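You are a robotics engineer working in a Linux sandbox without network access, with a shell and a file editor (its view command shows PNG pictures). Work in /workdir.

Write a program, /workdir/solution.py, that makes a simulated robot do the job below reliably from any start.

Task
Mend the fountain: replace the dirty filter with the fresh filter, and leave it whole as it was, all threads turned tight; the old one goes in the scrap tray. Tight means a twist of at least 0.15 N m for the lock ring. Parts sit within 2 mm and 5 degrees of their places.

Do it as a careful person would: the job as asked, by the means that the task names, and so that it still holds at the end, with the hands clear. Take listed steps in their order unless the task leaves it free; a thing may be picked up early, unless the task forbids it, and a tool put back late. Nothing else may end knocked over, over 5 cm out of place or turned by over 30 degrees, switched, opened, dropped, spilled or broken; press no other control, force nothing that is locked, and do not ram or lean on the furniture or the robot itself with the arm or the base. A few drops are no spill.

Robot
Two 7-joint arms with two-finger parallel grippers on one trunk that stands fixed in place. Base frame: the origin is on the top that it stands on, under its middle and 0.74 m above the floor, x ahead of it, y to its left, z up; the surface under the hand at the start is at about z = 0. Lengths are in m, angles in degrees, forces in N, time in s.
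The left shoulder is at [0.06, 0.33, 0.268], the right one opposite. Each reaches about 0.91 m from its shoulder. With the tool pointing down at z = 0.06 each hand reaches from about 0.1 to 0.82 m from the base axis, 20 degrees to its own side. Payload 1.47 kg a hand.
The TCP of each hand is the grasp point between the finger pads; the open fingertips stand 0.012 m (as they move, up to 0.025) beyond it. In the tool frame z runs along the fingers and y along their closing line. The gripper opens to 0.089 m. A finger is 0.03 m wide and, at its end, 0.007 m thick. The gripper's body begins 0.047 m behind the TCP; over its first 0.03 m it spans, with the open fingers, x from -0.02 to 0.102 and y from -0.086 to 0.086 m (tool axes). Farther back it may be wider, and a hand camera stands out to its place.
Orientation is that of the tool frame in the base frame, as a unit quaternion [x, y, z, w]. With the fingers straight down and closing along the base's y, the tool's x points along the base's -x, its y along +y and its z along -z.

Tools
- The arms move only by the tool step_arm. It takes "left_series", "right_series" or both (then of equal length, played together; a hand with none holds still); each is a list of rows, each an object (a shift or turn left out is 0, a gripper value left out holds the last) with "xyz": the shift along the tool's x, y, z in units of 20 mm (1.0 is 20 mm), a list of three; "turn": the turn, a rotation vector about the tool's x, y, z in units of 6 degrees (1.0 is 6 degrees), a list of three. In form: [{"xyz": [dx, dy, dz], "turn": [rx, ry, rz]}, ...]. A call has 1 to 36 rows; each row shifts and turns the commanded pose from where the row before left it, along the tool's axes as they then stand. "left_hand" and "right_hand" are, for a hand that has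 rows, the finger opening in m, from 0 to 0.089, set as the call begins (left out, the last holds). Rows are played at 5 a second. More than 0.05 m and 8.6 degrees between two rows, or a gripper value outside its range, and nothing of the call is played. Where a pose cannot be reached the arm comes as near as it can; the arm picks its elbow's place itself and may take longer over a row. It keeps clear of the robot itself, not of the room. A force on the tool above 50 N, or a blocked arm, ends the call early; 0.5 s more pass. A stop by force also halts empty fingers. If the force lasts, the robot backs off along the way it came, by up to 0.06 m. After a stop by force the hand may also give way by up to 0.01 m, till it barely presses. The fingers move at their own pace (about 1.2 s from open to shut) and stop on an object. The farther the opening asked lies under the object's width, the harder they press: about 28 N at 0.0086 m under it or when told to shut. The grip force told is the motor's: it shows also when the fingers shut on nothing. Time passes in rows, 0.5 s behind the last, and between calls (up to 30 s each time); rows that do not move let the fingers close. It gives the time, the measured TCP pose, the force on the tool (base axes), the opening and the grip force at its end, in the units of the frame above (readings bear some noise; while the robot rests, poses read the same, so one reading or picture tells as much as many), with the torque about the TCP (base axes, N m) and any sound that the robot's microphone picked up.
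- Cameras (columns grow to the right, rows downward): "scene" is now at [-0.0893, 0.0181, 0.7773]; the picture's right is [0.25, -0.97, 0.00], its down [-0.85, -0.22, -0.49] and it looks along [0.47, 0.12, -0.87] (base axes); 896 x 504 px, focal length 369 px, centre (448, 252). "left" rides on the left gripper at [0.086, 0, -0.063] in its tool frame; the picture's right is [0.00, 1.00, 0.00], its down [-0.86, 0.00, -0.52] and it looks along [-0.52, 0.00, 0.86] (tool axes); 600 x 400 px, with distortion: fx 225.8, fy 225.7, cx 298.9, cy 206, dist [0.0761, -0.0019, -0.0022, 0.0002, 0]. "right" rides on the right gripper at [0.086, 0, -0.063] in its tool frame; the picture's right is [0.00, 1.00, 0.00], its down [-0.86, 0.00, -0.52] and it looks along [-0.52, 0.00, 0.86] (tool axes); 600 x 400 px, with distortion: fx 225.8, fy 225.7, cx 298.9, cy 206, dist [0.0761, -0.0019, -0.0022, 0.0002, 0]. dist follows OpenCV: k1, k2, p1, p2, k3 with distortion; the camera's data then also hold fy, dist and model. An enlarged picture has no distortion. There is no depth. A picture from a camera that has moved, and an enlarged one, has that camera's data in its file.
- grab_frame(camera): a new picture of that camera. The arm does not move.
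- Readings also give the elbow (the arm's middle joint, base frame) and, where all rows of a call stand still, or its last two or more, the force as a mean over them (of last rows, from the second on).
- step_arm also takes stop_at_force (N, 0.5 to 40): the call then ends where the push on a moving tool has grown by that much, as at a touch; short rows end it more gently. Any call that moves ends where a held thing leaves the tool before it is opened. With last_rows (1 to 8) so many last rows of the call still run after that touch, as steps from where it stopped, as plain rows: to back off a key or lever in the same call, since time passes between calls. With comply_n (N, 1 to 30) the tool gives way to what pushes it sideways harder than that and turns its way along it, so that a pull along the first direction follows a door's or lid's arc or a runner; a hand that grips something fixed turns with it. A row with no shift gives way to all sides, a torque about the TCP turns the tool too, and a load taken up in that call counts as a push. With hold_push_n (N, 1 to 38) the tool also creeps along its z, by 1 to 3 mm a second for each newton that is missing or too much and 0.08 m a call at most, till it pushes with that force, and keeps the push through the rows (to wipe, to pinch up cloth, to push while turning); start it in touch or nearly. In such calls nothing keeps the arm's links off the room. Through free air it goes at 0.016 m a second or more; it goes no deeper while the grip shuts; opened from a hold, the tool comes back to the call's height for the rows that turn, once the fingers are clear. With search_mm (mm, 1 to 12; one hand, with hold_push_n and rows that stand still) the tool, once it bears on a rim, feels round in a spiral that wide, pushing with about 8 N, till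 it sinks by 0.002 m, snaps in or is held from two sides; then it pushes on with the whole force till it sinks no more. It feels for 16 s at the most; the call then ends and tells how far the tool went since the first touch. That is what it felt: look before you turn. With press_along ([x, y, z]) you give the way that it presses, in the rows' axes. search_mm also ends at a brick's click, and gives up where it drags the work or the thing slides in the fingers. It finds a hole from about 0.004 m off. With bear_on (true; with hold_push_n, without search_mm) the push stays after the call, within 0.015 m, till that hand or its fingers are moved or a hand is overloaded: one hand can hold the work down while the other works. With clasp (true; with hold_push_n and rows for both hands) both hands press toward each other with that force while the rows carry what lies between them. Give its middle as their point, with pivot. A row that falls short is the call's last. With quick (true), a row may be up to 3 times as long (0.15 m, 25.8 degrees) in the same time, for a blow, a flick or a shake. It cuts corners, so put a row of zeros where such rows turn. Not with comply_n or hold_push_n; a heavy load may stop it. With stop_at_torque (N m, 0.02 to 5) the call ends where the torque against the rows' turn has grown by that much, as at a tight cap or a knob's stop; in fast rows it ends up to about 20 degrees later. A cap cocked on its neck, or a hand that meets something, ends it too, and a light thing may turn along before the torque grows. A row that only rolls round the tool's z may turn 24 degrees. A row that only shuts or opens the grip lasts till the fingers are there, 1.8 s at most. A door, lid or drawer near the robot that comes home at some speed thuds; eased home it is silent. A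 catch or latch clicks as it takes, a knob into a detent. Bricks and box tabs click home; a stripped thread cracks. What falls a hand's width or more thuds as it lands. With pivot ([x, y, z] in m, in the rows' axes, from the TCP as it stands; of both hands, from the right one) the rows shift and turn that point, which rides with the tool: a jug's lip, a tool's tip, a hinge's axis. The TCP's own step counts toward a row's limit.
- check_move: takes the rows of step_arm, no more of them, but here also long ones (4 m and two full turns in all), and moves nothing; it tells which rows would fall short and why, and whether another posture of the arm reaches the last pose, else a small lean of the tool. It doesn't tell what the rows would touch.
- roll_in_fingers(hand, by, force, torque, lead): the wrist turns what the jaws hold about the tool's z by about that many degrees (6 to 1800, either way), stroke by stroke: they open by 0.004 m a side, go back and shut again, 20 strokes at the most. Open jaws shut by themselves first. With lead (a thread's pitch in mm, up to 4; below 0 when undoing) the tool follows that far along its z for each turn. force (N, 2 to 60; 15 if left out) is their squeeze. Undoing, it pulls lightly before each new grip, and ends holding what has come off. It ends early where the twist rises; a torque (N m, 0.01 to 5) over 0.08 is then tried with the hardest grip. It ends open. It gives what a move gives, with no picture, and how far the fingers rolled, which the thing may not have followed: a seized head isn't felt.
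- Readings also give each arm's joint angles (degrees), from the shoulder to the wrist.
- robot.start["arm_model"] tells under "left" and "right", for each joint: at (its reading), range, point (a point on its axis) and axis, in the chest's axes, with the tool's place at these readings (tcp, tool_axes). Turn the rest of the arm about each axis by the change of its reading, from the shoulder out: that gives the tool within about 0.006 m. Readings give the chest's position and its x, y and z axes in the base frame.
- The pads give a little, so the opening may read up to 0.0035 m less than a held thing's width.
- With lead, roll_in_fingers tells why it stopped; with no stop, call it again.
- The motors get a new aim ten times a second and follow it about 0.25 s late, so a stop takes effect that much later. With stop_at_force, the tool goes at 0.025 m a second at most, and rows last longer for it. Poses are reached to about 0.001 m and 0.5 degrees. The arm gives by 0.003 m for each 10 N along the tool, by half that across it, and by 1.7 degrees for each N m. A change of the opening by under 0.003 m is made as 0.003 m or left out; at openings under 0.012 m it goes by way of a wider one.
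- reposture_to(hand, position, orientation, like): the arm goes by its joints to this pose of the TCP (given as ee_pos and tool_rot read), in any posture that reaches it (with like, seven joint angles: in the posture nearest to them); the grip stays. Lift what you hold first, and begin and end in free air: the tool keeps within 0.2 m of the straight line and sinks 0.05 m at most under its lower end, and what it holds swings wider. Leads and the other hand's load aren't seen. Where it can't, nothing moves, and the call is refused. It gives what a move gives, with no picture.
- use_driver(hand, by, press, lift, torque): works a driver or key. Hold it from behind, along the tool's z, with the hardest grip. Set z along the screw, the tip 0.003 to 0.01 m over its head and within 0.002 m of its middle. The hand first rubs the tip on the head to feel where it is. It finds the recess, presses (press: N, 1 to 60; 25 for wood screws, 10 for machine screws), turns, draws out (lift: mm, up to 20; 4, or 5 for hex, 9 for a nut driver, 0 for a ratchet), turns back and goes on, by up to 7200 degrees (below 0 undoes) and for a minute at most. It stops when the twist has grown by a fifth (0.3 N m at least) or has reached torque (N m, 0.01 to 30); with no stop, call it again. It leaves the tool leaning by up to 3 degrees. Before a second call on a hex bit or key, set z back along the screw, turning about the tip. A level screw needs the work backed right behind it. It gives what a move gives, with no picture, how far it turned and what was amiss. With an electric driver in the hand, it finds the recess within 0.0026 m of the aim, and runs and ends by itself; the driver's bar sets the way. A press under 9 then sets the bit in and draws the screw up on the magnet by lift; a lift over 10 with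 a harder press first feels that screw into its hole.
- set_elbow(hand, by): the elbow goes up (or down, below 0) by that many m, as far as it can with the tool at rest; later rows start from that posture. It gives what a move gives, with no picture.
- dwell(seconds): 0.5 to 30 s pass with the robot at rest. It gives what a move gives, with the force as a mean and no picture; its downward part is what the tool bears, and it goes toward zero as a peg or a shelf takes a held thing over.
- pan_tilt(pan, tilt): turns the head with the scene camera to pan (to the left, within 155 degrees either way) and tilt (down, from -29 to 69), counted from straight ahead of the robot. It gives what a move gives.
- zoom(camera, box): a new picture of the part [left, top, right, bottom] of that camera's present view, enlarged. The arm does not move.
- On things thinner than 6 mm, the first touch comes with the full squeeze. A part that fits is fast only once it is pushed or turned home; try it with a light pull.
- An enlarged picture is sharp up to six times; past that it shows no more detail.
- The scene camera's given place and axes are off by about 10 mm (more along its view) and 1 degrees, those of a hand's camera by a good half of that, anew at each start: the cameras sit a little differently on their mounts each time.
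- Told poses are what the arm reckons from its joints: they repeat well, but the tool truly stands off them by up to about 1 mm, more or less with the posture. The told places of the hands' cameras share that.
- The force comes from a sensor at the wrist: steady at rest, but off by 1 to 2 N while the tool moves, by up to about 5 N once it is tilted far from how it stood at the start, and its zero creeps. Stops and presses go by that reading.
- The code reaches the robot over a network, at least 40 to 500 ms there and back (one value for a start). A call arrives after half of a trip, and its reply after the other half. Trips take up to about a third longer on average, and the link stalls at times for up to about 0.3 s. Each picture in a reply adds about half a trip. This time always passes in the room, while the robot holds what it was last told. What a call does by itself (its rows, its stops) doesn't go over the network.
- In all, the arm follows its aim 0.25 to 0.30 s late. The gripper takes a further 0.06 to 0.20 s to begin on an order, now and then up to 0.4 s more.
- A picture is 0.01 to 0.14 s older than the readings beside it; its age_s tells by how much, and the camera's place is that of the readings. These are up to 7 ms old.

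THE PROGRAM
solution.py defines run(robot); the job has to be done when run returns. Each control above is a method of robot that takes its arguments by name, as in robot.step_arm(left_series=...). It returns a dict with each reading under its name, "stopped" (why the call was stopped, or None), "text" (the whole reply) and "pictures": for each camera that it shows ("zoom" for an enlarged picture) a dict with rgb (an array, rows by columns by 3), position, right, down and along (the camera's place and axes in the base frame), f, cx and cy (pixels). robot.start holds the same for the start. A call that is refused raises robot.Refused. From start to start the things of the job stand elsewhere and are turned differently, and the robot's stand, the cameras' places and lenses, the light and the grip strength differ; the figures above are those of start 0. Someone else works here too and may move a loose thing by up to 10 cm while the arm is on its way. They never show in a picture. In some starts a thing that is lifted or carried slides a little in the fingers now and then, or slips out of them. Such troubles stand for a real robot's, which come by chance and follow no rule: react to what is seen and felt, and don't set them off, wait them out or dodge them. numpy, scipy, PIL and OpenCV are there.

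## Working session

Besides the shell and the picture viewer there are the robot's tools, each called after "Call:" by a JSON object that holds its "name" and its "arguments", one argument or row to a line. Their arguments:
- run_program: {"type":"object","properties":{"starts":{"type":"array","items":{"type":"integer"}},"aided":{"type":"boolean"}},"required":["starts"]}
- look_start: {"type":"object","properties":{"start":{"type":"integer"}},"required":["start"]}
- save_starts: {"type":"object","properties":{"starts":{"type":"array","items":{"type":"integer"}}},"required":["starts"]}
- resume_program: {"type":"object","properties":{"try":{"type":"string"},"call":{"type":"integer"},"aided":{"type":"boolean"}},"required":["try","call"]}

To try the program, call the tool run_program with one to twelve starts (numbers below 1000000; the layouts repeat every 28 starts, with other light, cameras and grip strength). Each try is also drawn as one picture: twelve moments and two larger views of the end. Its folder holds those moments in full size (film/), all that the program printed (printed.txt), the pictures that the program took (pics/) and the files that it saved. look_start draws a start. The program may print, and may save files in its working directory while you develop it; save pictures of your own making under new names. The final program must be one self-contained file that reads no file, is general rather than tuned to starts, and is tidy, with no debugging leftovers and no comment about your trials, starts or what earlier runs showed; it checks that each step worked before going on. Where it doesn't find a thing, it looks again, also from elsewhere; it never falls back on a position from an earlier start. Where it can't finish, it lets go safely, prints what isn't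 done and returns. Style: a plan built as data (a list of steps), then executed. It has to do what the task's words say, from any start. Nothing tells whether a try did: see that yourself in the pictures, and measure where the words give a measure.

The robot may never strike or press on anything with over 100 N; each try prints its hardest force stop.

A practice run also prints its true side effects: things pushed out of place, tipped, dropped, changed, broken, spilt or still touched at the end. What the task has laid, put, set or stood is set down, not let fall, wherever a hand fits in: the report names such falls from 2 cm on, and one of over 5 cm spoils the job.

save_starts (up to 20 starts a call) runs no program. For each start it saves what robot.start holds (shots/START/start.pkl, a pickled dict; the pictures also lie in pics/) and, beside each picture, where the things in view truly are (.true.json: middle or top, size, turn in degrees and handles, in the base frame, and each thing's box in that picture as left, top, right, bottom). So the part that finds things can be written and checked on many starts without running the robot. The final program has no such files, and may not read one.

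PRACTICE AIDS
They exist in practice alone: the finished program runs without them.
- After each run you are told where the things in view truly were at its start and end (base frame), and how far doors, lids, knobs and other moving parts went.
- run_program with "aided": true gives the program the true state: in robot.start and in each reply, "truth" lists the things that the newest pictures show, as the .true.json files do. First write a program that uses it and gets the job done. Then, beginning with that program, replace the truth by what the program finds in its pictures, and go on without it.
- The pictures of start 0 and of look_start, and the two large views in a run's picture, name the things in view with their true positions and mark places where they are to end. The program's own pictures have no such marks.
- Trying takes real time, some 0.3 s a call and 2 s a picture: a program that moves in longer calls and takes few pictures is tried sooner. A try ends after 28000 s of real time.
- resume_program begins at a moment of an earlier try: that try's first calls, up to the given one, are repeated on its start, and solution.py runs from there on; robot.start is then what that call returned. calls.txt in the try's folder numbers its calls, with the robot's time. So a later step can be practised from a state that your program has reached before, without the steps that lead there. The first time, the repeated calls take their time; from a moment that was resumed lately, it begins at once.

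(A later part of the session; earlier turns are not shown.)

```bash
cd /workdir && cat src/i_job.py
```

```text
# ---------------------------------------------------------------- the job

TWIST = 0.25            # N m; the lock ring is tight from 0.15 on
STROKE = 120            # of the wrist on the lock ring
ON_RIM = 1.8            # the fountain's tilt from which on it stands on a filter's rim
ON_HUB = 6              # and on its hub
PUSHES = (20, 28, 36)   # N; tried one after the other on the nozzle cap


class Job:
    def __init__(self, robot):
        self.rig, self.room = Rig(robot), Room()
        left, right = self.arms = Arm(self.rig, self.room, "left", 1), Arm(self.rig, self.room, "right", -1)
        left.other, right.other = right, left
        self.watch = Watch(self.rig, self.room, self.arms)

    # Taking

    def approach(self, thing, options, lift, opening):
        """Bring a hand over the first tool pose of the options that it can get to. Gives that option."""
        for arm, tool in options:
            arm.other.stand_by()
            if arm.travel(lift @ tool, opening, then=[tool]):
                return arm, tool
        raise Trouble(f"no hand can get at the {thing.name}")

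    def reach_for(self, thing, places, grips=Thing.grips):
        """Bring an open hand over a thing and look at it. Gives the arm and the tool pose that holds the thing."""
        for _ in range(4):
            if self.room.pose_of(thing) is None:
                self.watch.search(thing)
            guess = self.room.pose_of(thing)
            grip_sets = grips(thing, guess)[:1] if thing in self.room.stack else grips(thing, guess)
            options = holds(self.arms, thing, guess, grip_sets, places)
            arm, tool = self.approach(thing, options, rise(self.room, thing, guess), thing.width + GAPE)
            if thing in self.room.stack:
                self.watch.measure_on_post(arm, thing)
                self.room.turns.setdefault(thing.seat, yaw_of(self.room.stack[thing]))
            elif not self.watch.measure(arm.camera, thing, guess):
                self.watch.search(thing, arm)
                continue
            pose = self.room.pose_of(thing)
            angle, nearest = min(((length(turn_of(inverse(tool) @ option)), option)
                                  for option in pose @ np.concatenate(grips(thing, pose))), key=first_of)
            if angle < 25:
                return arm, nearest
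        raise Trouble(f"the {thing.name} does not stay where it is seen")

    def seize(self, arm, thing, tool):
        behind = tool @ shift(z=-0.04)
        arm.settle(shift(z=arm.aim[2, 3] - behind[2, 3]) @ behind)
        if arm.feel(tool, force=5.0) and arm.pose[2, 3] > tool[2, 3] + 0.003:
            raise Trouble(f"something is in the way of the {thing.name}")
        if apart(arm.pose, tool) > 0.001:
            arm.settle(tool)
        arm.set_fingers(0.0)
        LOG("  seized", arm.opening, ((arm.pose - tool)[:3, 3] * 1000).round(1), arm.read("contact_force"))  #DEV
        if abs(arm.opening - thing.width) > 0.004:
            raise Trouble(f"the fingers missed the {thing.name}")
        arm.load, arm.grip = thing, inverse(self.room.pose_of(thing)) @ arm.pose

    def pick_up(self, thing, places):
        """Take a thing from the post or the table, with a hand that can bring it to one of the places."""
        for arm in self.arms:
            if arm.load is thing:
                return arm
        if thing is CAP and CAP in self.room.stack and not self.rig.heard_after("pop", "snap"):
            self.pry_cap()
        arm, tool = self.reach_for(thing, places)
        top = (rise(self.room, thing, self.room.pose_of(thing)) @ tool)[2, 3]
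        self.seize(arm, thing, tool)
        if thing is RING and RING in self.room.stack:
            self.unscrew(arm, tool)
        if arm.feel(shift(z=top - arm.aim[2, 3]) @ arm.aim, force=11.0):
            raise Trouble(f"the {thing.name} does not come free")
        self.room.forget(thing)
        arm.other.stand_by()
        return arm

    def pry_cap(self):
        """Lever the cap loose, with one corner of the fingertips holding it and the other bearing on the petals."""
        arm, tool = self.reach_for(PETALS, self.room.seat(PETALS), lambda *_: [PRYING])
        arm.set_fingers(CAP.width + 0.01)
        arm.settle(shift(z=arm.aim[2, 3] - tool[2, 3]) @ tool)
        if not arm.feel(tool, beyond=0.005, force=2.0) or arm.pose[2, 3] > tool[2, 3] + 0.003:
            raise Trouble("the petals are not felt where they are seen")
        arm.set_fingers(0.0)
        start, pops = arm.aim, self.rig.heard.count("pop")
        pivot = carry(start, (-0.015, 0, SHUT_TIP)) + (0, 0, 0.02)
        for angle in (3, 6, 9, 12, 15):
            arm.play(strides([arm.aim, about(pivot, turn(*angle * start[:3, 1])) @ start], 0.0015, 1.0))
            if self.rig.heard.count("pop") > pops:
                break
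        LOG("  pried", angle, arm.opening, ((start - tool)[:3, 3] * 1000).round(1))  #DEV
        arm.play(strides([arm.aim, start], 0.0015, 1.5))
        arm.set_fingers(CAP.width + GAPE)
        arm.back_off(0.05)

    def screw(self, arm, tool, way, **options):
        """Turn the lock ring in strokes about the tool pose. Gives the reason why they stopped."""
        for _ in range(16):
            arm.set_fingers(RING.width + 0.012)
            arm.move([shift(z=arm.aim[2, 3] - tool[2, 3]) @ tool @ turn(z=-way * STROKE / 2)])
            arm.settle(shift(*(tool - arm.aim)[:2, 3]) @ arm.aim)
            reply = arm.call("roll_in_fingers", hand=arm.name, by=way * STROKE, lead=way * PITCH, **options)
            if reply["stopped"]:
                LOG("  rolled", _, reply["stopped"], reply.get("fingers rolled"), ((arm.pose - tool)[:3, 3] * 1000).round(1))  #DEV
                return reply["stopped"]
        return ""

    def unscrew(self, arm, tool):
        if "come off" not in self.screw(arm, tool, -1):
            raise Trouble("the lock ring does not come off")
        arm.set_fingers(0.0)

    # Getting the fountain off a thing

    def wheel_fountain(self):
        """Lift the fountain's raised edge on the fingers and push it ahead like a barrow."""
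        arm, tool = self.approach(BASIN, wheelings(self.room, self.arms), shift(z=0.12), FORK)
        ahead = level(tool[:3, 2])
        if arm.feel(tool) or not arm.feel(shift(*0.015 * ahead) @ tool, beyond=0.03, force=3.0):
            raise Trouble("the fountain's edge is not felt where it is seen")
        LOG("  edge", (arm.pose - tool)[:3, 3] @ ahead)  #DEV
        ways = 0.024 * ahead, WHEELED * level(self.room.poses[BASIN][:3, 2])
        arm.move([shift(*way + (0, 0, 0.018)) @ arm.aim for way in ways], pace=0.002)
        arm.feel(shift(z=-0.026) @ arm.aim, force=16.0)
        arm.feel(shift(*-0.035 * ahead) @ arm.aim, force=16.0)
        arm.back_off(0.2)
        self.watch.search_fountain(arm)

    def draw_out(self, thing):
        """Drag a thing from under the fountain's raised edge, tipped so that the fountain slides off it."""
        basin = self.room.poses[BASIN]
        self.room.poses[thing] = shift(*-0.115 * level(basin[:3, 2])) @ upright(basin, self.room.table)
        self.room.explain(thing)
        arm, tool = self.reach_for(thing, self.room.spots(thing))
        self.seize(arm, thing, tool)
        way = [shift(*-out * level(tool[:3, 2]) + (0, 0, up)) @ arm.aim
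               for out, up in ((0, 0), (0, 0.016), (0.06, 0.016), (0.065, 0.001))]
        arm.play(strides(way, 0.002), stop_at_force=20)
        self.room.poses[thing] = upright(arm.load_pose, self.room.table)
        self.let_go(arm)
        arm.back_off(0.12)
        self.watch.search_fountain(arm)

    # Putting

    def bring(self, arm, places):
        """Carry the load to above the easiest of the places. Gives the pose that it is to have there."""
        arm.other.stand_by()
        for _, tool, pose in varied(placings(arm, arm.load, arm.grip, places)):
            if arm.travel(rise(self.room, arm.load, pose) @ tool, then=[tool]):
                return pose
        raise Trouble(f"no way is free for the {arm.load.name}")

    def let_go(self, arm):
        thing, pose, arm.load = arm.load, arm.load_pose, None
        arm.set_fingers(thing.width + GAPE)
        arm.move([rise(self.room, thing, pose) @ arm.aim], pace=0.012)

    def set_down(self, arm, pose):
        thing = arm.load
        self.watch.measure_load(arm)
        arm.move([shift(z=0.035) @ pose @ arm.grip], pace=0.012)
        touched = arm.feel(pose @ arm.grip, beyond=0.008, force=3.0)
        LOG("  set down", touched, ((arm.load_pose - pose)[:3, 3] * 1000).round(1), pose[:3, 3])  #DEV
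        if not touched or arm.load_pose[2, 3] > pose[2, 3] + 0.005:
            raise Trouble(f"the {thing.name} does not come to rest where it should")
        self.let_go(arm)
        if not self.watch.measure(arm.camera, thing, pose):
            self.room.lose(thing, pose)
            raise Trouble(f"the {thing.name} is not seen where it was put")

    def lower(self, arm, rest):
        """Slide the load down the post to just above a height, feeling for the way where it catches."""
        for _ in range(5):
            caught = arm.feel(shift(z=rest + 0.002 - arm.load_pose[2, 3]) @ arm.aim)
            LOG("  lowered", caught, round((arm.load_pose[2, 3] - rest) * 1000, 1), arm.read("contact_force"))  #DEV
            if caught:
                self.watch.measure_load(arm)
            if arm.load_pose[2, 3] < rest + 0.004:
                return
            arm.play([arm.aim] * 3, hold_push_n=3, search_mm=4, press_along=(-arm.aim[2, :3]).tolist())
        raise Trouble(f"the {arm.load.name} does not go down the post")

    # The steps of the plan

    def survey(self):
        self.watch.survey()

    def calibrate(self):
        self.watch.calibrate()

    def free(self, thing):
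        if tilt_of(self.room.poses[BASIN]) > ON_HUB:
            self.wheel_fountain()
        if ON_HUB > tilt_of(self.room.poses[BASIN]) > ON_RIM:
            self.draw_out(thing)
        if tilt_of(self.room.poses[BASIN]) > ON_RIM:
            raise Trouble("the fountain does not stand level")
        self.room.poses[BASIN] = upright(self.room.poses[BASIN], self.room.table)

    def find(self, thing):
        if thing not in self.room.poses:
            self.watch.find(thing)

    def park(self, thing):
        """Stand a thing upright on a free place. One that has tipped over comes up a quarter turn at a time."""
        for _ in range(4):
            places = parking(self.room, self.arms, thing)
            arm = self.pick_up(thing, places)
            self.set_down(arm, self.bring(arm, places))
            if tilt_of(self.room.poses[thing]) < 45:
                return self.room.fallen.discard(thing)
        raise Trouble(f"the {thing.name} does not come upright")

    def scrap(self, thing):
        arm = self.pick_up(thing, self.room.in_tray())
        self.bring(arm, self.room.in_tray())
        if not self.watch.measure(arm.camera, TRAY, self.room.poses[TRAY]):
            self.watch.search(TRAY, arm)
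        self.set_down(arm, self.bring(arm, self.room.in_tray()))

    def put_on(self, thing):
        """String a thing on the post, turned as it was at first."""
        if thing in self.room.fallen and thing not in self.room.stack:
            self.park(thing)
        arm = self.pick_up(thing, self.room.seat(thing))
        seat = inverse(self.room.poses[BASIN]) @ self.bring(arm, self.room.seat(thing)) @ shift(z=PROUD.get(thing, 0))
        view = self.watch.measure_load(arm, self.watch.fountain_outline(0.0))
        if thing is not DISH:
            self.watch.measure_fountain(view)
        pose = self.room.poses[BASIN] @ seat
        arm.settle(shift(z=POST_TIP + 0.008 - seat[2, 3]) @ pose @ arm.grip)
        self.lower(arm, pose[2, 3])
        self.let_go(arm)
        self.room.stack[thing] = seat
        if self.watch.measure_on_post(arm, thing) > PROUD.get(thing, 0) + 0.0025:
            raise Trouble(f"the {thing.name} stands proud of its seat")
        if thing.period and abs(wrap(yaw_of(self.room.stack[thing]) - yaw_of(seat), thing.period)) > 4:
            raise Trouble(f"the {thing.name} is not turned as it was")

    def tighten(self, thing):
        if thing not in self.room.stack:
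            self.put_on(thing)
        arm, tool = self.reach_for(thing, self.room.seat(thing))
        self.seize(arm, thing, tool)
        stopped = self.screw(arm, tool, 1, torque=TWIST)
        self.let_go(arm)
        self.room.stack[thing] = shift(z=thing.seat)
        if self.watch.measure_on_post(arm, thing) > 0.0015 or "torque asked for" not in stopped:
            raise Trouble(f"the {thing.name} is not tight on its seat")

    def press_home(self, thing):
        if thing not in self.room.stack:
            self.put_on(thing)
        arm, tool = self.reach_for(thing, self.room.seat(thing))
        top = shift(z=self.room.pose_of(thing)[2, 3] + thing.height + SHUT_TIP - tool[2, 3]) @ tool
        arm.set_fingers(0.0)
        arm.settle(shift(z=0.01) @ top)
        for force in PUSHES:
            arm.feel(shift(z=min(top[2, 3] - arm.aim[2, 3], -0.001)) @ arm.aim, beyond=0.025, force=force)
            LOG("  pressed", force, self.rig.heard, ((arm.pose - top)[:3, 3] * 1000).round(1), arm.read("contact_force"), self.rig.readings["stopped"])  #DEV
            if self.rig.heard_after("snap", "pop"):
                break
        else:
            raise Trouble(f"the {thing.name} does not snap home")
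        arm.back_off(0.03)
        arm.set_fingers(thing.width + GAPE)
        self.room.stack[thing] = shift(z=thing.seat)
        if self.watch.measure_on_post(arm, thing) > 0.002:
            raise Trouble(f"the {thing.name} stands proud of its seat")

    def withdraw(self):
        for arm in self.arms:
            arm.stand_by()

    # Getting out of trouble

    def recover(self):
        """Take the hands up and away from the work. Only a thing that has come free stays in the fingers."""
        for arm in self.arms:
            arm.camera.wide()  #DEV
            if arm.load and self.room.pose_of(arm.load) is not None:
                arm.load = None
            height = self.room.table + (0.25 if BASIN in self.room.under(arm.pose) else 0.12) - arm.pose[2, 3]
            if height > 0:
                if not arm.load and arm.opening > 0.003:
                    arm.set_fingers(min(arm.opening + 0.012, WIDE_OPEN))
                arm.back_off(height)

    def attempt(self, step):
        """Do a step, and try it again where it goes wrong. Tells whether it is done."""
        for _ in range(ATTEMPTS):
            try:
                step.action(self, *step.things)
                return True
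            except Trouble as trouble:
                print(f"{step.title}: {trouble}")
                LOG("TROUBLE", f"[{PROXY.n}]", trouble, self.rig.heard)  #DEV
                with suppress(Trouble):
                    self.recover()
        return False

    def give_up(self):
        """Set down what the hands hold, and take them clear."""
        for arm in self.arms:
            with suppress(Trouble):
                if arm.load:
                    self.set_down(arm, self.bring(arm, self.room.spots(arm.load)))
        with suppress(Trouble):
            self.withdraw()


# ---------------------------------------------------------------- the plan

class Step(NamedTuple):
    title: str
    action: Callable
    things: list = []


ATTEMPTS = 5
PLAN = [
    Step("survey the table", Job.survey),
    Step("calibrate the cameras", Job.calibrate),
    Step("find the scrap tray", Job.find, [TRAY]),
    Step("free the fresh filter if the fountain stands on it", Job.free, [FRESH_FILTER]),
    Step("find the fresh filter", Job.find, [FRESH_FILTER]),
    Step("pull off the nozzle cap", Job.park, [CAP]),
    Step("take off the petal ring", Job.park, [PETALS]),
    Step("take off the flower stem", Job.park, [STEM]),
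    Step("unscrew the lock ring", Job.park, [RING]),
    Step("take off the drinking dish", Job.park, [DISH]),
    Step("put the dirty filter in the scrap tray", Job.scrap, [DIRTY_FILTER]),
    Step("put in the fresh filter", Job.put_on, [FRESH_FILTER]),
    Step("put back the drinking dish", Job.put_on, [DISH]),
    Step("put back the lock ring", Job.put_on, [RING]),
    Step("tighten the lock ring", Job.tighten, [RING]),
    Step("put back the flower stem", Job.put_on, [STEM]),
    Step("put back the petal ring", Job.put_on, [PETALS]),
    Step("put back the nozzle cap", Job.put_on, [CAP]),
    Step("press the nozzle cap home", Job.press_home, [CAP]),
    Step("take the hands clear", Job.withdraw),
]


def run(robot):
    job = Job(robot)
    for index, step in enumerate(PLAN):
        STEP(job, index)  #DEV
        if not job.attempt(step):
            job.give_up()
            print("Not done:", "; ".join(step.title for step in PLAN[index:]))
            return
    print("The fountain is whole again with the fresh filter, and the dirty one lies in the scrap tray.")
```

```bash
cd /workdir && cat src/b_shapes.py src/c_things.py src/e_room.py
```

```text
# ---------------------------------------------------------------- shapes
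# A shape has edges (points with their directions), faces (points on its upper side),
# and tells which points it hides from an eye.

def line(start, end, step=0.0015):
    count = max(2, int(length(end - start) / step))
    return start + np.outer((np.arange(count) + 0.5) / count, end - start), np.tile(unit(end - start), (count, 1))


def circle(radius, z):
    angles = np.linspace(0, 360, int(500 * radius ** 0.55), endpoint=False)
    return around(radius, angles, z), around(1, angles + 90)


def through_slab(start, way, low, high):
    way = np.where(np.abs(way) < 1e-9, 1e-9, way)
    first, second = (low - start) / way, (high - start) / way
    return np.minimum(first, second), np.maximum(first, second)


def through_circle(start, way, radius):
    square = (way[:, :2] ** 2).sum(1) + 1e-12
    middle = -(start[:, :2] * way[:, :2]).sum(1) / square
    half = np.sqrt((middle ** 2 - ((start[:, :2] ** 2).sum(1) - radius ** 2) / square).clip(0))
    return middle - half, middle + half


class Drum:
    """An upright cylinder or tube in mm. Shown names its visible edges; "back" is the top's outline."""

    def __init__(self, radius, foot, top, shown="foot top side bore", bore=0.0):
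        self.radius, self.foot, self.top, self.bore = np.array([radius, foot, top, bore]) / 1000
        self.has_sides = "side" in shown
        circles = {"foot": (self.radius, self.foot), "top": (self.radius, self.top),
                   "back": (self.radius, self.top), "bore": (self.bore, self.top), "exit": (self.bore, self.foot)}
        self.circles = {name: circle(*circles[name]) for name in shown.split() if name in circles}
        self.faces = circle((self.radius + self.bore) / 2 * (top > foot), self.top)[0][::3]

    def edges(self, eye):
        for name, (points, ways) in self.circles.items():
            kept = (np.cross(ways, eye - points)[:, 2] * (eye[2] - self.top) > 0) | (name != "back")
            yield points[kept], ways[kept]
        if self.has_sides and length(eye[:2]) > 1.2 * self.radius:
            spread = np.degrees(np.arccos(self.radius / length(eye[:2])))
            for angle in bearing(eye) + np.array([spread, -spread]):
                yield line(*around(self.radius, angle, np.array([self.foot, self.top])))

    def hides(self, points, eye, skin=0.0003):
        if self.top == self.foot:
            return np.zeros(len(points), bool)
        way = eye - points
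        walls = through_circle(points, way, self.radius - skin)
        ends = through_slab(points[:, 2], way[:, 2], self.foot + skin, self.top - skin)
        enter, leave = np.maximum(walls[0], ends[0]).clip(0), np.minimum(walls[1], ends[1])
        hole = through_circle(points, way, self.bore + skin if self.bore else 0.0)
        return (enter < leave) & ~((hole[0] <= enter) & (leave <= hole[1]))


class Block:
    """A box between two corners in mm, which shows the top edges along its x."""

    def __init__(self, first, second):
        self.first, self.second = np.array([first, second]) / 1000
        self.faces = np.zeros((0, 3))

    def edges(self, eye):
        (left, near, _), (right, far, top) = self.first, self.second
        return [line(np.array([left, y, top]), np.array([right, y, top]), step=0.004) for y in (near, far)]

    def hides(self, points, eye):
        enter, leave = through_slab(points, unit(eye - points), self.first, self.second)
        return enter.max(1).clip(0.001) < leave.min(1)


class Group:
    """Shapes that stand together in a frame."""

    def __init__(self, shapes, frame=np.eye(4)):
        self.shapes, self.frame, self.unframe = shapes, frame, inverse(frame)
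        self.faces = carry(frame, np.concatenate([shape.faces for shape in shapes]))

    def edges(self, eye):
        eye = carry(self.unframe, eye)
        for shape in self.shapes:
            for points, ways in shape.edges(eye):
                yield carry(self.frame, points), ways @ self.frame[:3, :3].T

    def hides(self, points, eye):
        points, eye = carry(self.unframe, points), carry(self.unframe, eye)
        return np.any([shape.hides(points, eye) for shape in self.shapes], 0)


def wreath(shape, count, out=0.0, squeeze=1.0):
    """Copies of a shape round the axis, so many mm out, narrowed by the squeeze."""
    frame = shift(x=out / 1000) @ np.diag([1, squeeze, 1, 1])
    return Group([Group([shape], turn(z=360 * index / count) @ frame) for index in range(count)])


def fingers(opening):
    """The fingers in the tool frame."""
    inner = 500 * opening
    tip = np.sqrt(55 ** 2 - (inner - 9) ** 2) - 30.5
    return wreath(Group([Block((-16, inner - 1, -60), (16, inner + thickness, tip - back))
                         for thickness, back in ((8, -1), (18, 14), (45, 40))]), 2)


# ---------------------------------------------------------------- the things of the job

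# Ranges of log(red / green), of log(green / blue) and of green.
YELLOW = ((-0.1, 0.5), (0.8, 9.0), (50, 999))
PINK = ((0.12, 0.8), (-0.6, -0.03), (40, 999))
GREEN = ((-2.0, -0.2), (0.2, 3.0), (25, 999))
OLIVE = ((-0.08, 0.19), (-0.04, 0.9), (25, 235))
WHITE = ((-0.14, 0.12), (-0.14, 0.14), (105, 999))
GREY = ((-0.25, 0.1), (-0.3, 0.08), (20, 190))
DARK = ((-0.25, 0.1), (-0.3, 0.08), (15, 125))
PALE = ((-0.7, 0.1), (-0.4, 0.1), (60, 999))
WOOD = ((0.13, 0.58), (0.0, 0.55), (20, 190))


@dataclass(frozen=True, eq=False)
class Thing:
    """A thing with its origin in the middle of its foot."""
    name: str
    shape: Group
    colour: tuple
    radius: float
    height: float
    patch: float            # radius of the disc that its colour fills
    period: int = 0         # the turn after which it looks the same; 0 if it is round
    seat: float = 0.0       # height of its foot in the fountain
    width: float = 0.0      # of the hub that it is held by
    hold: float = 0.0       # height at which the pads hold it
    lean: float = 0.0       # of the tool, so that the post passes behind the hand
    flats: range = range(0, 360, 15)    # the headings at which the pads lie well on the hub
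    tilts: tuple = (10, 22)             # at which it may come to lie after a fall
    floor: float = 0.0                  # height at which other things can lie in it

    def grips(self, pose=np.eye(4)):
        """Sets of tool poses in the thing's frame, the best set first, for the thing as it lies."""
        def gripping(height, lean, pad, headings):
            return np.array([shift(z=height) @ pointing(heading, lean) @ inverse(shift(*pad)) for heading in headings])

        if tilt_of(pose) > 135:
            tools = gripping(0.002, -155, (self.width / 2 - 0.017, 0, 0.02), (72, 252) if self.period else self.flats)
            downward = -(pose @ tools)[:, 2, 2]
            return [tools[downward >= min(0.85, downward.max())]]
        if tilt_of(pose) > 45:
            height, heading = max(self.height, 0.016), bearing(pose[2])
            return [gripping(height, -65, (0, 0, 0.02), [heading]),
                    gripping(height, -90, (0, 0, 0.02), [heading]) @ turns(180)]
        if self.lean:
            return [gripping(self.hold, self.lean, (0.006, 0, 0.018), self.flats)]
        pads = {0: (0, 0, 0.018), -22: (-0.008, 0, 0.02), 22: (0.008, 0, 0.02)}
        return [gripping(self.hold, lean, pad, self.flats) for lean, pad in pads.items()]

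    def middle(self, pose):
        return carry(pose, (0, 0, self.height / 2))

    def lying(self, tip):
        """The pose in which it lies over the origin of a level top when it is tipped by a turn."""
        points = np.vstack([points for points, _ in self.shape.edges(np.array([0.0, 0.0, 1.0]))] + [np.zeros(3)])
        return shift(*-self.middle(tip)[:2], -carry(tip, points)[:, 2].min()) @ tip


TUMBLES = (90, 160, 180)
CAP = Thing("nozzle cap", Group([
    Drum(12, 0, 10, "foot back side exit", bore=6.2), Drum(10.3, 10, 13, "back"), Drum(1.75, 16.2, 16.2, "top"),
]), YELLOW, radius=0.012, height=0.016, patch=0.012, seat=0.152, width=0.024, hold=0.010, tilts=TUMBLES)
PETALS = Thing("petal ring", Group([
    Drum(12.8, 0, 14, "top side bore", bore=6.4), wreath(Drum(15.6, 0, 1.7, "foot back"), 6, out=27, squeeze=0.66),
]), PINK, radius=0.043, height=0.014, patch=0.034, period=60, seat=0.137, width=0.026, hold=0.012)
STEM = Thing("flower stem", Group([
    Drum(10.7, 0, 30, "foot top side bore exit", bore=6.4),
    wreath(Drum(15, 10.2, 12, "foot back"), 2, out=26, squeeze=0.575),
]), GREEN, radius=0.042, height=0.030, patch=0.016, period=180, seat=0.107, width=0.021, hold=0.023,
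    flats=range(0, 360, 36), tilts=TUMBLES)
RING = Thing("lock ring", Group([
    Drum(16.6, 3, 14, bore=9), Drum(14, 0, 3, "foot exit", bore=9),
]), GREY, radius=0.017, height=0.014, patch=0.017, seat=0.093, width=0.0335, hold=0.010, tilts=TUMBLES)
DISH = Thing("drinking dish", Group([
    Drum(88, 5.6, 12.1, "foot back", bore=85), Drum(86, 5.6, 8.1, "", bore=9.5), Drum(19.7, 8.1, 23, bore=9.5),
    wreath(Drum(2.7, 8.1, 8.1, "top"), 12, out=66),
]), WHITE, radius=0.088, height=0.023, patch=0.088, period=30, seat=0.070, width=0.040, hold=0.019, lean=30,
    flats=range(15, 360, 30), floor=0.008)
FRESH_FILTER = Thing("fresh filter", Group([
    Drum(55, 0, 9, "foot top bore", bore=51.5), Drum(52, 0, 7, "", bore=9), Drum(17, 7, 22, bore=9),
    wreath(Block((19, -1.5, 7), (50, 1.5, 9)), 6),
]), WHITE, radius=0.055, height=0.022, patch=0.055, period=60, seat=0.052, width=0.034, hold=0.019, lean=30,
    flats=range(15, 360, 30), floor=0.008)
DIRTY_FILTER = replace(FRESH_FILTER, name="dirty filter", colour=OLIVE)
POST = Group([Drum(7.7, 52, 90, "side"), Drum(8.5, 90, 100, ""), Drum(6, 100, 158, "side back"),
              Drum(4.8, 158, 160, "top")])
BASIN = Thing("fountain", Group([
    Drum(86.2, 20, 74.5, "back bore", bore=80), Drum(82, 52, 59, "bore", bore=56.5), POST,
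]), PALE, radius=0.088, height=0.075, patch=0.088, period=60, floor=0.055)
TRAY = Thing("scrap tray", Group([
    Drum(80, 0, 4, "", bore=50), wreath(Block((-72, 82, 0), (72, 85, 22)), 4),
]), DARK, radius=0.11, height=0.022, patch=0.09, period=90, floor=0.004)
FLOWER = replace(PETALS, shape=Group([PETALS.shape, Group([CAP.shape], shift(z=CAP.seat - PETALS.seat))]))
BRIM = replace(DISH, colour=PALE, period=0)

STACK = [DIRTY_FILTER, DISH, RING, STEM, PETALS, CAP]
POST_TIP = 0.160
BASIN_FOOT = 0.073
PITCH = 2                               # of the lock ring's thread, in mm
PROUD = {RING: 0.006, CAP: 0.001}       # how far above their seats these rest until they are fastened


# ---------------------------------------------------------------- the room

SHOULDER = np.array([0.06, 0.33, 0.268])
ROBOT_PILLARS = [(0.0, 0.0, 0.055, 0.8), (0.06, 0.33, 0.06, 0.45), (0.06, -0.33, 0.06, 0.45)]
TALLEST = 0.28
LAYER = 0.02


class Place(NamedTuple):
    """A pose for a thing, which may be turned by multiples of the period, or freely if that is 0."""
    pose: np.ndarray
    period: int = 0
    cost: float = 0.0


class Room:
    """Where the things of the job are, and how high everything else on the table may reach."""

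    def __init__(self):
        self.table = 0.0
        self.poses = {}
        self.stack = {thing: shift(z=thing.seat) for thing in STACK}
        self.turns = {}         # how the part on each seat was turned before it was taken off
        self.fallen = set()     # the things that have not been stood upright since they slipped
        self.cells = ground(0.01)
        self.heights = np.full(self.cells.shape[:2], TALLEST)
        self.distances = None

    def pose_of(self, thing):
        return self.poses[BASIN] @ self.stack[thing] if thing in self.stack else self.poses.get(thing)

    def forget(self, thing):
        self.stack.pop(thing, None)
        self.poses.pop(thing, None)

    def lose(self, thing, pose):
        """Note that a thing fell from a pose. If that was at the post, it is looked for there first."""
        self.forget(thing)
        self.fallen.add(thing)
        if apart(pose, self.poses[BASIN]) < 0.03:
            self.stack[thing] = shift(z=thing.seat + PROUD.get(thing, 0))

    def fountain(self, things=None):
        """The shape of the parts that are on the post, in the basin's frame."""
        base = POST if DISH in self.stack else BASIN.shape
        return Group([base] + [Group([thing.shape], seat) for thing, seat in self.stack.items()
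                               if things is None or thing in things])

    def carve(self, view):
        """Nothing stands where a view sees through to the bare table."""
        bare = view.bare_table()
        for z in np.arange(0, TALLEST, LAYER):
            clear = sample(bare, view.project(self.cells + (0, 0, self.table + z))) > 0.9
            self.heights[clear] = self.heights[clear].clip(max=z)
        self.distances = None

    def chart(self, views):
        """Carve all heights anew. Along and just beyond the table's edges a hand may pass, but put nothing down."""
        self.heights[:] = TALLEST
        for view in views:
            self.carve(view)
        stretches = ndimage.label(self.heights == 0)[0]
        widest = stretches == 1 + np.bincount(stretches.ravel())[1:].argmax()
        corners = cv2.boxPoints(cv2.minAreaRect(np.argwhere(widest.T))).round().astype(np.int32)
        inside = ndimage.binary_erosion(cv2.fillConvexPoly(widest * 1.0, corners, 1), np.ones((3, 3)), iterations=4)
        self.heights[~inside & (ndimage.distance_transform_edt(~inside, sampling=0.01) < 0.22)] = LAYER
        for thing in self.poses:
            self.explain(thing)

    def explain(self, thing):
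        """Take a thing that has been found out of the unknown heights."""
        self.heights[length(self.cells[..., :2] - self.poses[thing][:2, 3]) < thing.radius + 0.035] = 0
        self.distances = None

    def pillars(self):
        """The known things as upright cylinders: x, y, radius and top."""
        for thing in [*self.poses, *self.stack] if BASIN in self.poses else []:
            x, y, z = thing.middle(self.pose_of(thing))
            yield thing, (x, y, thing.radius, z + thing.height / 2)
            if thing is BASIN:
                yield POST, (x, y, 0.012, self.table + POST_TIP)

    def clutter_gaps(self, points):
        """How far points are from all that is not part of the job."""
        if self.distances is None:
            free = np.arange(0.0, 0.5, LAYER) > np.where(self.heights > 0, self.heights + 0.001, -1)[..., None]
            self.distances = ndimage.distance_transform_edt(free, sampling=(0.01, 0.01, LAYER))
        index = (points - self.cells[0, 0] - (0, 0, self.table)) / (0.01, 0.01, LAYER)
        return ndimage.map_coordinates(self.distances, np.moveaxis(index, -1, 0), order=1, mode="nearest")

    def gaps(self, points, ignored=()):
        """How far points are from all that stands on the table."""
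        gaps = self.clutter_gaps(points)
        for x, y, radius, top in ROBOT_PILLARS + [pillar for thing, pillar in self.pillars() if thing not in ignored]:
            beside, above = length(points[..., :2] - (x, y)) - radius, points[..., 2] - top
            gaps = np.minimum(gaps, np.where((beside > 0) & (above > 0), np.hypot(beside, above),
                                             np.maximum(beside, above)))
        return gaps

    def is_bare(self, spot):
        return self.heights[length(self.cells[..., :2] - spot[:2]) < 0.02].min() == 0

    def under(self, pose):
        """The things that a pose lies in or over."""
        return [thing for thing, (x, y, radius, _) in self.pillars() if length(pose[:2, 3] - (x, y)) < radius]

    def floor(self, thing, spot):
        """The place below a spot at which a thing comes to lie."""
        heights = [self.pose_of(base)[2, 3] + base.floor for base in self.under(shift(*spot))
                   if base not in (thing, POST) and base.floor]
        return shift(*spot[:2], max(heights, default=self.table))

    def spots(self, thing, kept=()):
        """Free places on the table for a thing, away from those kept for the dish."""
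        poses = np.array([shift(x, y, self.table) for x, y, _ in self.cells[::3, ::3].reshape(-1, 3)])
        gaps = [self.gaps(poses[:, :3, 3], [thing])] + [apart(poses, pose) - DISH.radius for pose in kept]
        costs = 5 * apart(poses, self.poses[BASIN]) + crowding(np.min(gaps, 0) - thing.radius - 0.01, 0.045)
        costs += sum(crowding(apart(poses, shift(x, y)) - 0.12, 0.16) for x, y, *_ in ROBOT_PILLARS)
        return [Place(poses[index], 0, costs[index]) for index in np.argsort(costs)[:150]]

    def seat(self, thing):
        """A part's place on the post, turned as it was at first and lined up with the dish's holes."""
        spin, holes = self.turns.get(thing.seat, 0.0), self.turns.get(DISH.seat, 0.0)
        spin -= wrap(spin - holes, DISH.period)
        return [Place(self.poses[BASIN] @ shift(z=thing.seat) @ turn(z=spin), thing.period)]

    def in_tray(self):
        return [Place(self.poses[TRAY] @ shift(z=TRAY.floor))]


def crowding(gaps, wish):
    """A cost that grows as gaps get narrower than wished."""
    return np.where(gaps > 0, 3 * (1 - gaps / wish).clip(0) ** 2, np.inf)
```

```bash
cd /workdir && cat src/f_arm.py src/h_choice.py
```

```text
# ---------------------------------------------------------------- the arms

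WIDE_OPEN = 0.089
SHUT_TIP = 0.025
WRIST = 0.247           # behind the TCP
WRIST_OFFSET = 0.076    # of the forearm's end from the tool's axis
UPPER_ARM = 0.298
FOREARM = 0.351


class Rig:
    """The robot with its newest readings and all that it has heard."""

    def __init__(self, robot):
        self.robot, self.readings, self.heard = robot, dict(robot.start), ""

    def call(self, control, **arguments):
        try:
            reply = getattr(self.robot, control)(**arguments)
        except self.robot.Refused as refusal:
            raise Trouble(f"the robot refused {control}: {refusal}") from refusal
        self.readings.update(reply)
        self.heard += str(reply.get("heard") or "")
        return reply

    def heard_after(self, later, earlier):
        return self.heard.rfind(later) > self.heard.rfind(earlier)


class Arm:
    def __init__(self, rig, room, name, side):
        self.rig, self.room, self.name, self.side = rig, room, name, side
        self.shoulder = SHOULDER * (1, side, 1)
        self.aim = self.pose
        self.camera = Camera(rig, name, self)
        self.load = None        # the thing in the fingers
        self.grip = None        # the tool's pose in that thing's frame
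        self.way_back = []
        self.other = None

    def read(self, reading):
        return np.array(self.rig.readings[f"{self.name}_{reading}"])

    @property
    def pose(self):
        pose = shift(*self.read("ee_pos"))
        pose[:3, :3] = Rotation.from_quat(self.read("tool_rot")).as_matrix()
        return pose

    @property
    def opening(self):
        return float(self.read("width"))

    @property
    def load_pose(self):
        return self.pose @ inverse(self.grip)

    def wrists(self, tools):
        return tools[..., :3, 3] - WRIST * tools[..., :3, 2] - self.shoulder

    def winds(self, tools):
        """About how far the last joint is turned."""
        return wrap(heading_of(tools) - bearing(self.wrists(tools)) - 180)

    def strain(self, tools):
        """A cost that grows as the arm gets stretched, folded, wound up or close to the other arm's base."""
        wrists = self.wrists(tools)
        out = length(wrists[..., :2])
        stretch = (np.hypot(out - WRIST_OFFSET, wrists[..., 2]) - 0.39) / 0.25
        wind = np.abs(self.winds(tools)) / 165
        nearest = np.min([apart(tools @ shift(*point), shift(*self.other.shoulder))
                          for point in ((0, 0, 0), (0, 0, -WRIST), (0.09, 0, -0.07))], 0)
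        cost = 2 * stretch ** 6 + 2 * wind ** 6 + 0.2 * wind ** 2 + crowding(nearest - 0.13, 0.13)
        return np.where((stretch < 1) & (wind < 1) & (out > 0.14), cost, np.inf)

    def balls(self, tools, opening):
        """The centres and radii of balls that make up the hand and its load."""
        half = opening / 2
        balls = [(0, 0, -0.115, 0.05), (0, 0, -0.18, 0.055), (0, 0, -WRIST, 0.06),
                 (0.05, 0, -0.085, 0.03), (0.092, 0, -0.075, 0.028)]
        for side in (1, -1):
            balls += [(0, side * half, 0.012, 0.016), (0, side * (half + 0.012), -0.02, 0.02),
                      (0, side * (half + 0.02), -0.06, 0.026)]
        if self.load:
            balls += [(*point, 0.006) for point in carry(inverse(self.grip), self.load.shape.faces * (1, 1, 0))]
        balls = np.array(balls)
        return np.einsum("...ij,nj->...ni", tools[..., :3, :3], balls[:, :3]) + tools[..., None, :3, 3], balls[:, 3]

    def forearms(self, tools):
        """Points along the forearm, with the elbow up."""
        wrists, axes = self.wrists(tools), tools[..., :3, 2]
        ends = wrists - WRIST_OFFSET * unit(np.cross(axes, np.cross(level(wrists), axes)))
        span = length(ends)[..., None]
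        along = ((UPPER_ARM ** 2 - FOREARM ** 2 + span ** 2) / (2 * span)).clip(-UPPER_ARM, UPPER_ARM)
        upward = unit(np.cross(ends, np.cross((0, 0, 1), ends)))
        elbows = along * unit(ends) + np.sqrt(UPPER_ARM ** 2 - along ** 2) * upward
        return self.shoulder + np.linspace(elbows, ends, 6, axis=-2)

    def clearance(self, tools, opening, ignored=()):
        centres, radii = self.balls(tools, opening)
        forearms = self.forearms(tools)
        forearm_gaps = np.minimum(self.room.clutter_gaps(forearms), forearms[..., 2] - self.room.table) - 0.045
        return np.minimum((self.room.gaps(centres, ignored) - radii).min(-1), forearm_gaps.min(-1))

    def room_from_other(self, tools, opening, other_tool):
        centres, radii = self.balls(tools, opening)
        other_centres, other_radii = self.other.balls(other_tool, self.other.opening)
        return (length(centres[..., None, :] - other_centres) - radii[:, None] - other_radii).min((-1, -2))

    def arc(self, goal, height, out, long_way):
        """A way round the shoulder, above a height and within a distance, that keeps the last joint in its range."""
        def polar(tool, wind):
            place = tool[:3, 3] - self.shoulder
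            swing = bearing(place) + wrap(bearing(self.wrists(tool)) - bearing(place))
            heading = swing + 180 + wind + wrap(self.winds(tool) - wind)
            lean = turn_of(turn(z=-heading) @ tool @ turn(y=180))
            return np.array([length(place[:2]), bearing(place), tool[2, 3], heading, *lean])

        first, last = polar(self.aim, self.side * self.read("joint angles")[6]), polar(goal, 0.0)
        if (abs(last[1] - first[1]) > 180) != long_way:
            last[[1, 3]] -= 360 * np.sign(last[1] - first[1])
        count = int(max(np.abs(last - first) / (1, 20, 1, 45, 20, 20, 20))) + 2
        return [shift(*self.shoulder[:2]) @ shift(*around(min(radius, out), angle, max(z, height)))
                @ turn(z=heading) @ turn(*lean) @ turn(y=180)
                for radius, angle, z, heading, *lean in np.linspace(first, last, count)] + [goal]

    def routes(self, goal, opening):
        """Free ways to a pose: the best that swings wide, that draws the hand in, and that goes the long way round."""
        for out, long_way in ((0.9, False), (0.36, False), (0.36, True)):
            routes = []
            for height in (0.0, 0.13, 0.17, 0.21, 0.25, 0.30, 0.35):
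                route = self.arc(goal, height, out, long_way)
                tools = np.array([self.aim] + strides([self.aim] + route, 0.015))
                gaps = np.minimum(self.clearance(tools, opening), self.room_from_other(tools, opening, self.other.pose))
                allowance = max(0.0, 0.02 - min(gaps[0], gaps[-1]))
                routes.append((height + crowding(gaps.min() + allowance, 0.03), route))
            cost, route = min(routes, key=first_of)
            if cost < np.inf:
                yield route

    def rows(self, poses):
        changes = [inverse(start) @ end for start, end in zip([self.aim] + poses, poses)]
        return {f"{self.name}_series": [{"xyz": (change[:3, 3] / 0.02).tolist(),
                                         "turn": (turn_of(change) / 6).tolist()} for change in changes]}

    def can_follow(self, poses):
        text = ""
        with suppress(Trouble):
            text = self.rig.call("check_move", **self.rows(poses))["text"]
        if "every row is in reach" not in text: LOG("  check", self.name, poses[-1][:3, 3], round(heading_of(poses[-1])), len(poses), text[:260])  #DEV
        return "every row is in reach" in text

    def call(self, control, **arguments):
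        """Run a control that moves the arm, and notice when the load is gone."""
        reply = self.rig.call(control, **arguments)
        self.aim = self.pose
        if self.load and self.opening < self.load.width - 0.006:
            lost, self.load = self.load, None
            self.room.lose(lost, self.load_pose)
            raise Trouble(f"the {lost.name} slipped out of the fingers")
        return reply

    def play(self, path, opening=None, **options):
        """Follow a path of short strides. Tells whether a touch stopped it."""
        if opening is not None:
            options[f"{self.name}_hand"] = opening
        for first in range(0, len(path), 36):
            part = path[first:first + 36]
            reply = self.call("step_arm", **self.rows(part), **options)
            if reply["stopped"] or "out of reach" in reply["text"]:
                return True
            if "hold_push_n" not in options:
                self.aim = part[-1]
        return False

    def move(self, poses, opening=None, pace=0.028):
        """Go through poses in free air."""
        if self.play(strides([self.aim] + poses, pace), opening) or length((self.pose - self.aim)[:3, 3]) > 0.012:
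            self.aim = self.pose
            raise Trouble(f"the {self.name} arm did not get through")
        off = inverse(self.aim) @ self.pose
        self.aim = nudged(self.aim, [*500 * off[:3, 3], *turn_of(off) / 2])

    def travel(self, goal, opening=None, then=()):
        """Go to a pose by a free way, if one leads there and on through further poses. Tells whether it did."""
        if opening is None and np.allclose(self.aim, goal, atol=0.01):
            return True
        for route in self.routes(goal, self.opening if opening is None else opening):
            if self.can_follow(route + list(then)):
                self.way_back = route[::-1] + [self.aim]
                leg = 4 if all(tilt_of(tool) > 130 for tool in route) else 1
                for first in range(0, len(route), leg):
                    self.move(route[first:first + leg], opening)
                    self.raise_elbow()
                return True
        return False

    def raise_elbow(self):
        if self.read("elbow")[2] < self.forearms(self.pose)[0, 2] - 0.025:
            self.call("set_elbow", hand=self.name, by=0.2)

    def settle(self, goal):
        """Go to a nearby pose as exactly as the arm can."""
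        for _ in range(3):
            self.move([goal], pace=0.008)
            if apart(self.pose, goal) < 0.0007:
                return

    def feel(self, goal, beyond=0.0, force=4.0):
        """Go straight to a pose, slowly at the end, and so much farther. Tells whether it touched something."""
        way = (goal - self.aim)[:3, 3]
        near, end = shift(*-min(0.004, length(way)) * unit(way)) @ goal, shift(*beyond * unit(way)) @ goal
        return self.play(strides([self.aim, near], 0.005, 2.0) + strides([near, end], 0.0012), stop_at_force=force)

    def set_fingers(self, opening):
        self.play([self.aim], opening)

    def back_off(self, rise):
        """Go straight up, also where leaving a touch ends the first call."""
        goal = shift(z=rise) @ self.aim
        if self.play(strides([self.aim, goal], 0.006)):
            self.move([goal], pace=0.006)
        self.aim = self.pose

    def lookout(self, angle, out=0.36):
        """A pose high beside the shoulder from which the camera looks down on the table."""
        return shift(*self.shoulder + around(out, self.side * angle, 0.13)) @ pointing(self.side * angle + 180, -25)

    def stand_by(self):
        """Get out of the other arm's way, and turn the shoulder right away from a fountain that stands next to it."""
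        cramped = BASIN in self.room.poses and apart(self.room.poses[BASIN], shift(*self.shoulder)) < 0.185
        goal = self.lookout(130, 0.55) if cramped else self.lookout(55, 0.48)
        while not self.travel(goal):
            if not self.way_back or not self.can_follow(self.way_back[:3]):
                raise Trouble(f"the {self.name} arm finds no way to the side")
            self.move(self.way_back[:3])
            del self.way_back[:3]


# ---------------------------------------------------------------- choosing how to hold and where to put

GAPE = 0.022            # how much wider than a thing the fingers open
FORK = 0.056            # their opening under the fountain's edge
LAST_RESORT = 6         # the cost of a way that is taken only where no better one is left
WHEELED = 0.13          # how far the fountain has to go to come clear of a filter
# In the petal ring's frame: the fingertips astride the cap, with their low corner between two petals.
PRYING = turns(60) @ turn(z=30) @ shift(0.017, 0, 0.002) @ pointing(0, -45) @ shift(0.015, 0, -SHUT_TIP)


def varied(options, count=10):
    """The cheapest of the options (cost, arm, tool pose, ...), leaving out those much like a cheaper one."""
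    chosen = []
    for cost, arm, tool, *rest in sorted(options, key=first_of):
        if cost == np.inf or len(chosen) == count:
            break
        if not any(arm is other and apart(tool, like) < 0.05 and length((tool - like)[:3, 1]) < 0.4
                   for other, like, *_ in chosen):
            chosen.append((arm, tool, *rest))
    return chosen


def rise(room, thing, pose):
    """The lift that takes a thing clear of where it is."""
    if BASIN in room.under(pose):
        return shift(z=room.table + POST_TIP + 0.025 - pose[2, 3])
    return shift(z=0.045 + 0.7 * thing.radius)


def effort(arm, thing, pose, tools):
    """The costs of tool poses at which the hand has a thing at about a pose."""
    hovers, opening = rise(arm.room, thing, pose) @ tools, thing.width + GAPE
    ignored = [thing] + arm.room.under(pose)
    gaps = np.minimum(arm.clearance(tools, opening, ignored), arm.clearance(hovers, opening, ignored))
    tightness = np.minimum(crowding(gaps, 0.04), 2 * LAST_RESORT + crowding(gaps + 0.01, 0.01))
    return np.maximum(arm.strain(tools), arm.strain(hovers)) + tightness


def placings(arm, thing, grip, places):
    """The ways to put down a thing, as cost, arm, tool pose and thing's pose.

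    Unless it is held from above, it is laid on its side in such a way that it can be taken again."""
    on_side = grip[2, 2] > -0.2
    landing = thing.lying(turn(*90 * level(np.cross(grip[:3, 2], (0, 0, -1))))) if on_side else np.eye(4)
    for place in places:
        poses = place.pose @ turns(place.period or 15) @ landing
        costs = place.cost + effort(arm, thing, place.pose, poses @ grip)
        if on_side:
            costs += effort(arm, thing, place.pose, poses @ thing.grips(landing)[0])
        yield from zip(costs, repeat(arm), poses @ grip, poses)


def holds(arms, thing, pose, grip_sets, places):
    """The arms and tool poses with which a thing can be taken to one of the places, the easiest first."""
    options = []
    for arm, grips in product(arms, grip_sets):
        kinds = max(1, len(grips) * places[0].period // 360)
        ends = [min(map(first_of, placings(arm, thing, grip, places))) for grip in grips[:kinds]]
        costs = effort(arm, thing, pose, pose @ grips) + np.resize(ends, len(grips)) + 2 * apart(arm.aim, pose)
        options += zip(costs + LAST_RESORT * (grips is not grip_sets[0]), repeat(arm), pose @ grips)
    LOG("  holds", thing.name, [(arm.name[0], round(float(cost), 1), round(heading_of(grip))) for cost, arm, grip in sorted(options, key=first_of)[:1]], sum(o[0] < np.inf for o in options))  #DEV
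    return varied(options)


def parking(room, arms, thing):
    """Free places for a thing that leave the best one for the dish."""
    if thing is DISH or DISH not in room.stack:
        return room.spots(thing)
    options = chain.from_iterable(placings(arm, DISH, DISH.grips()[0][0], room.spots(DISH)) for arm in arms)
    return room.spots(thing, kept=[min(options, key=first_of)[-1]])


def wheelings(room, arms):
    """The arms and tool poses with the fingertips before the raised edge of the fountain, the easiest first."""
    basin, fountain, options = room.poses[BASIN], [BASIN, POST, *STACK], []
    for arm, angle in product(arms, range(-15, 16, 5)):
        start = shift(*basin[:2, 3], room.table) @ turn(z=bearing(basin[:3, 2]) + angle)
        places = np.array([start, shift(*(WHEELED + 0.03) * level(basin[:3, 2])) @ start])
        tools = places @ shift(-0.1, 0, 0.027) @ pointing(0, 30) @ shift(0.015, 0, -0.022)
        gap = min(*arm.clearance(tools, FORK, fountain), *room.gaps(places[:, :3, 3], fountain) - 0.06)
        options.append((arm.strain(tools).max() + crowding(gap, 0.04) + (angle / 10) ** 2, arm, tools[0]))
    LOG("  wheelings", [round(float(o[0]), 1) for o in options])  #DEV
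    return varied(options)
```

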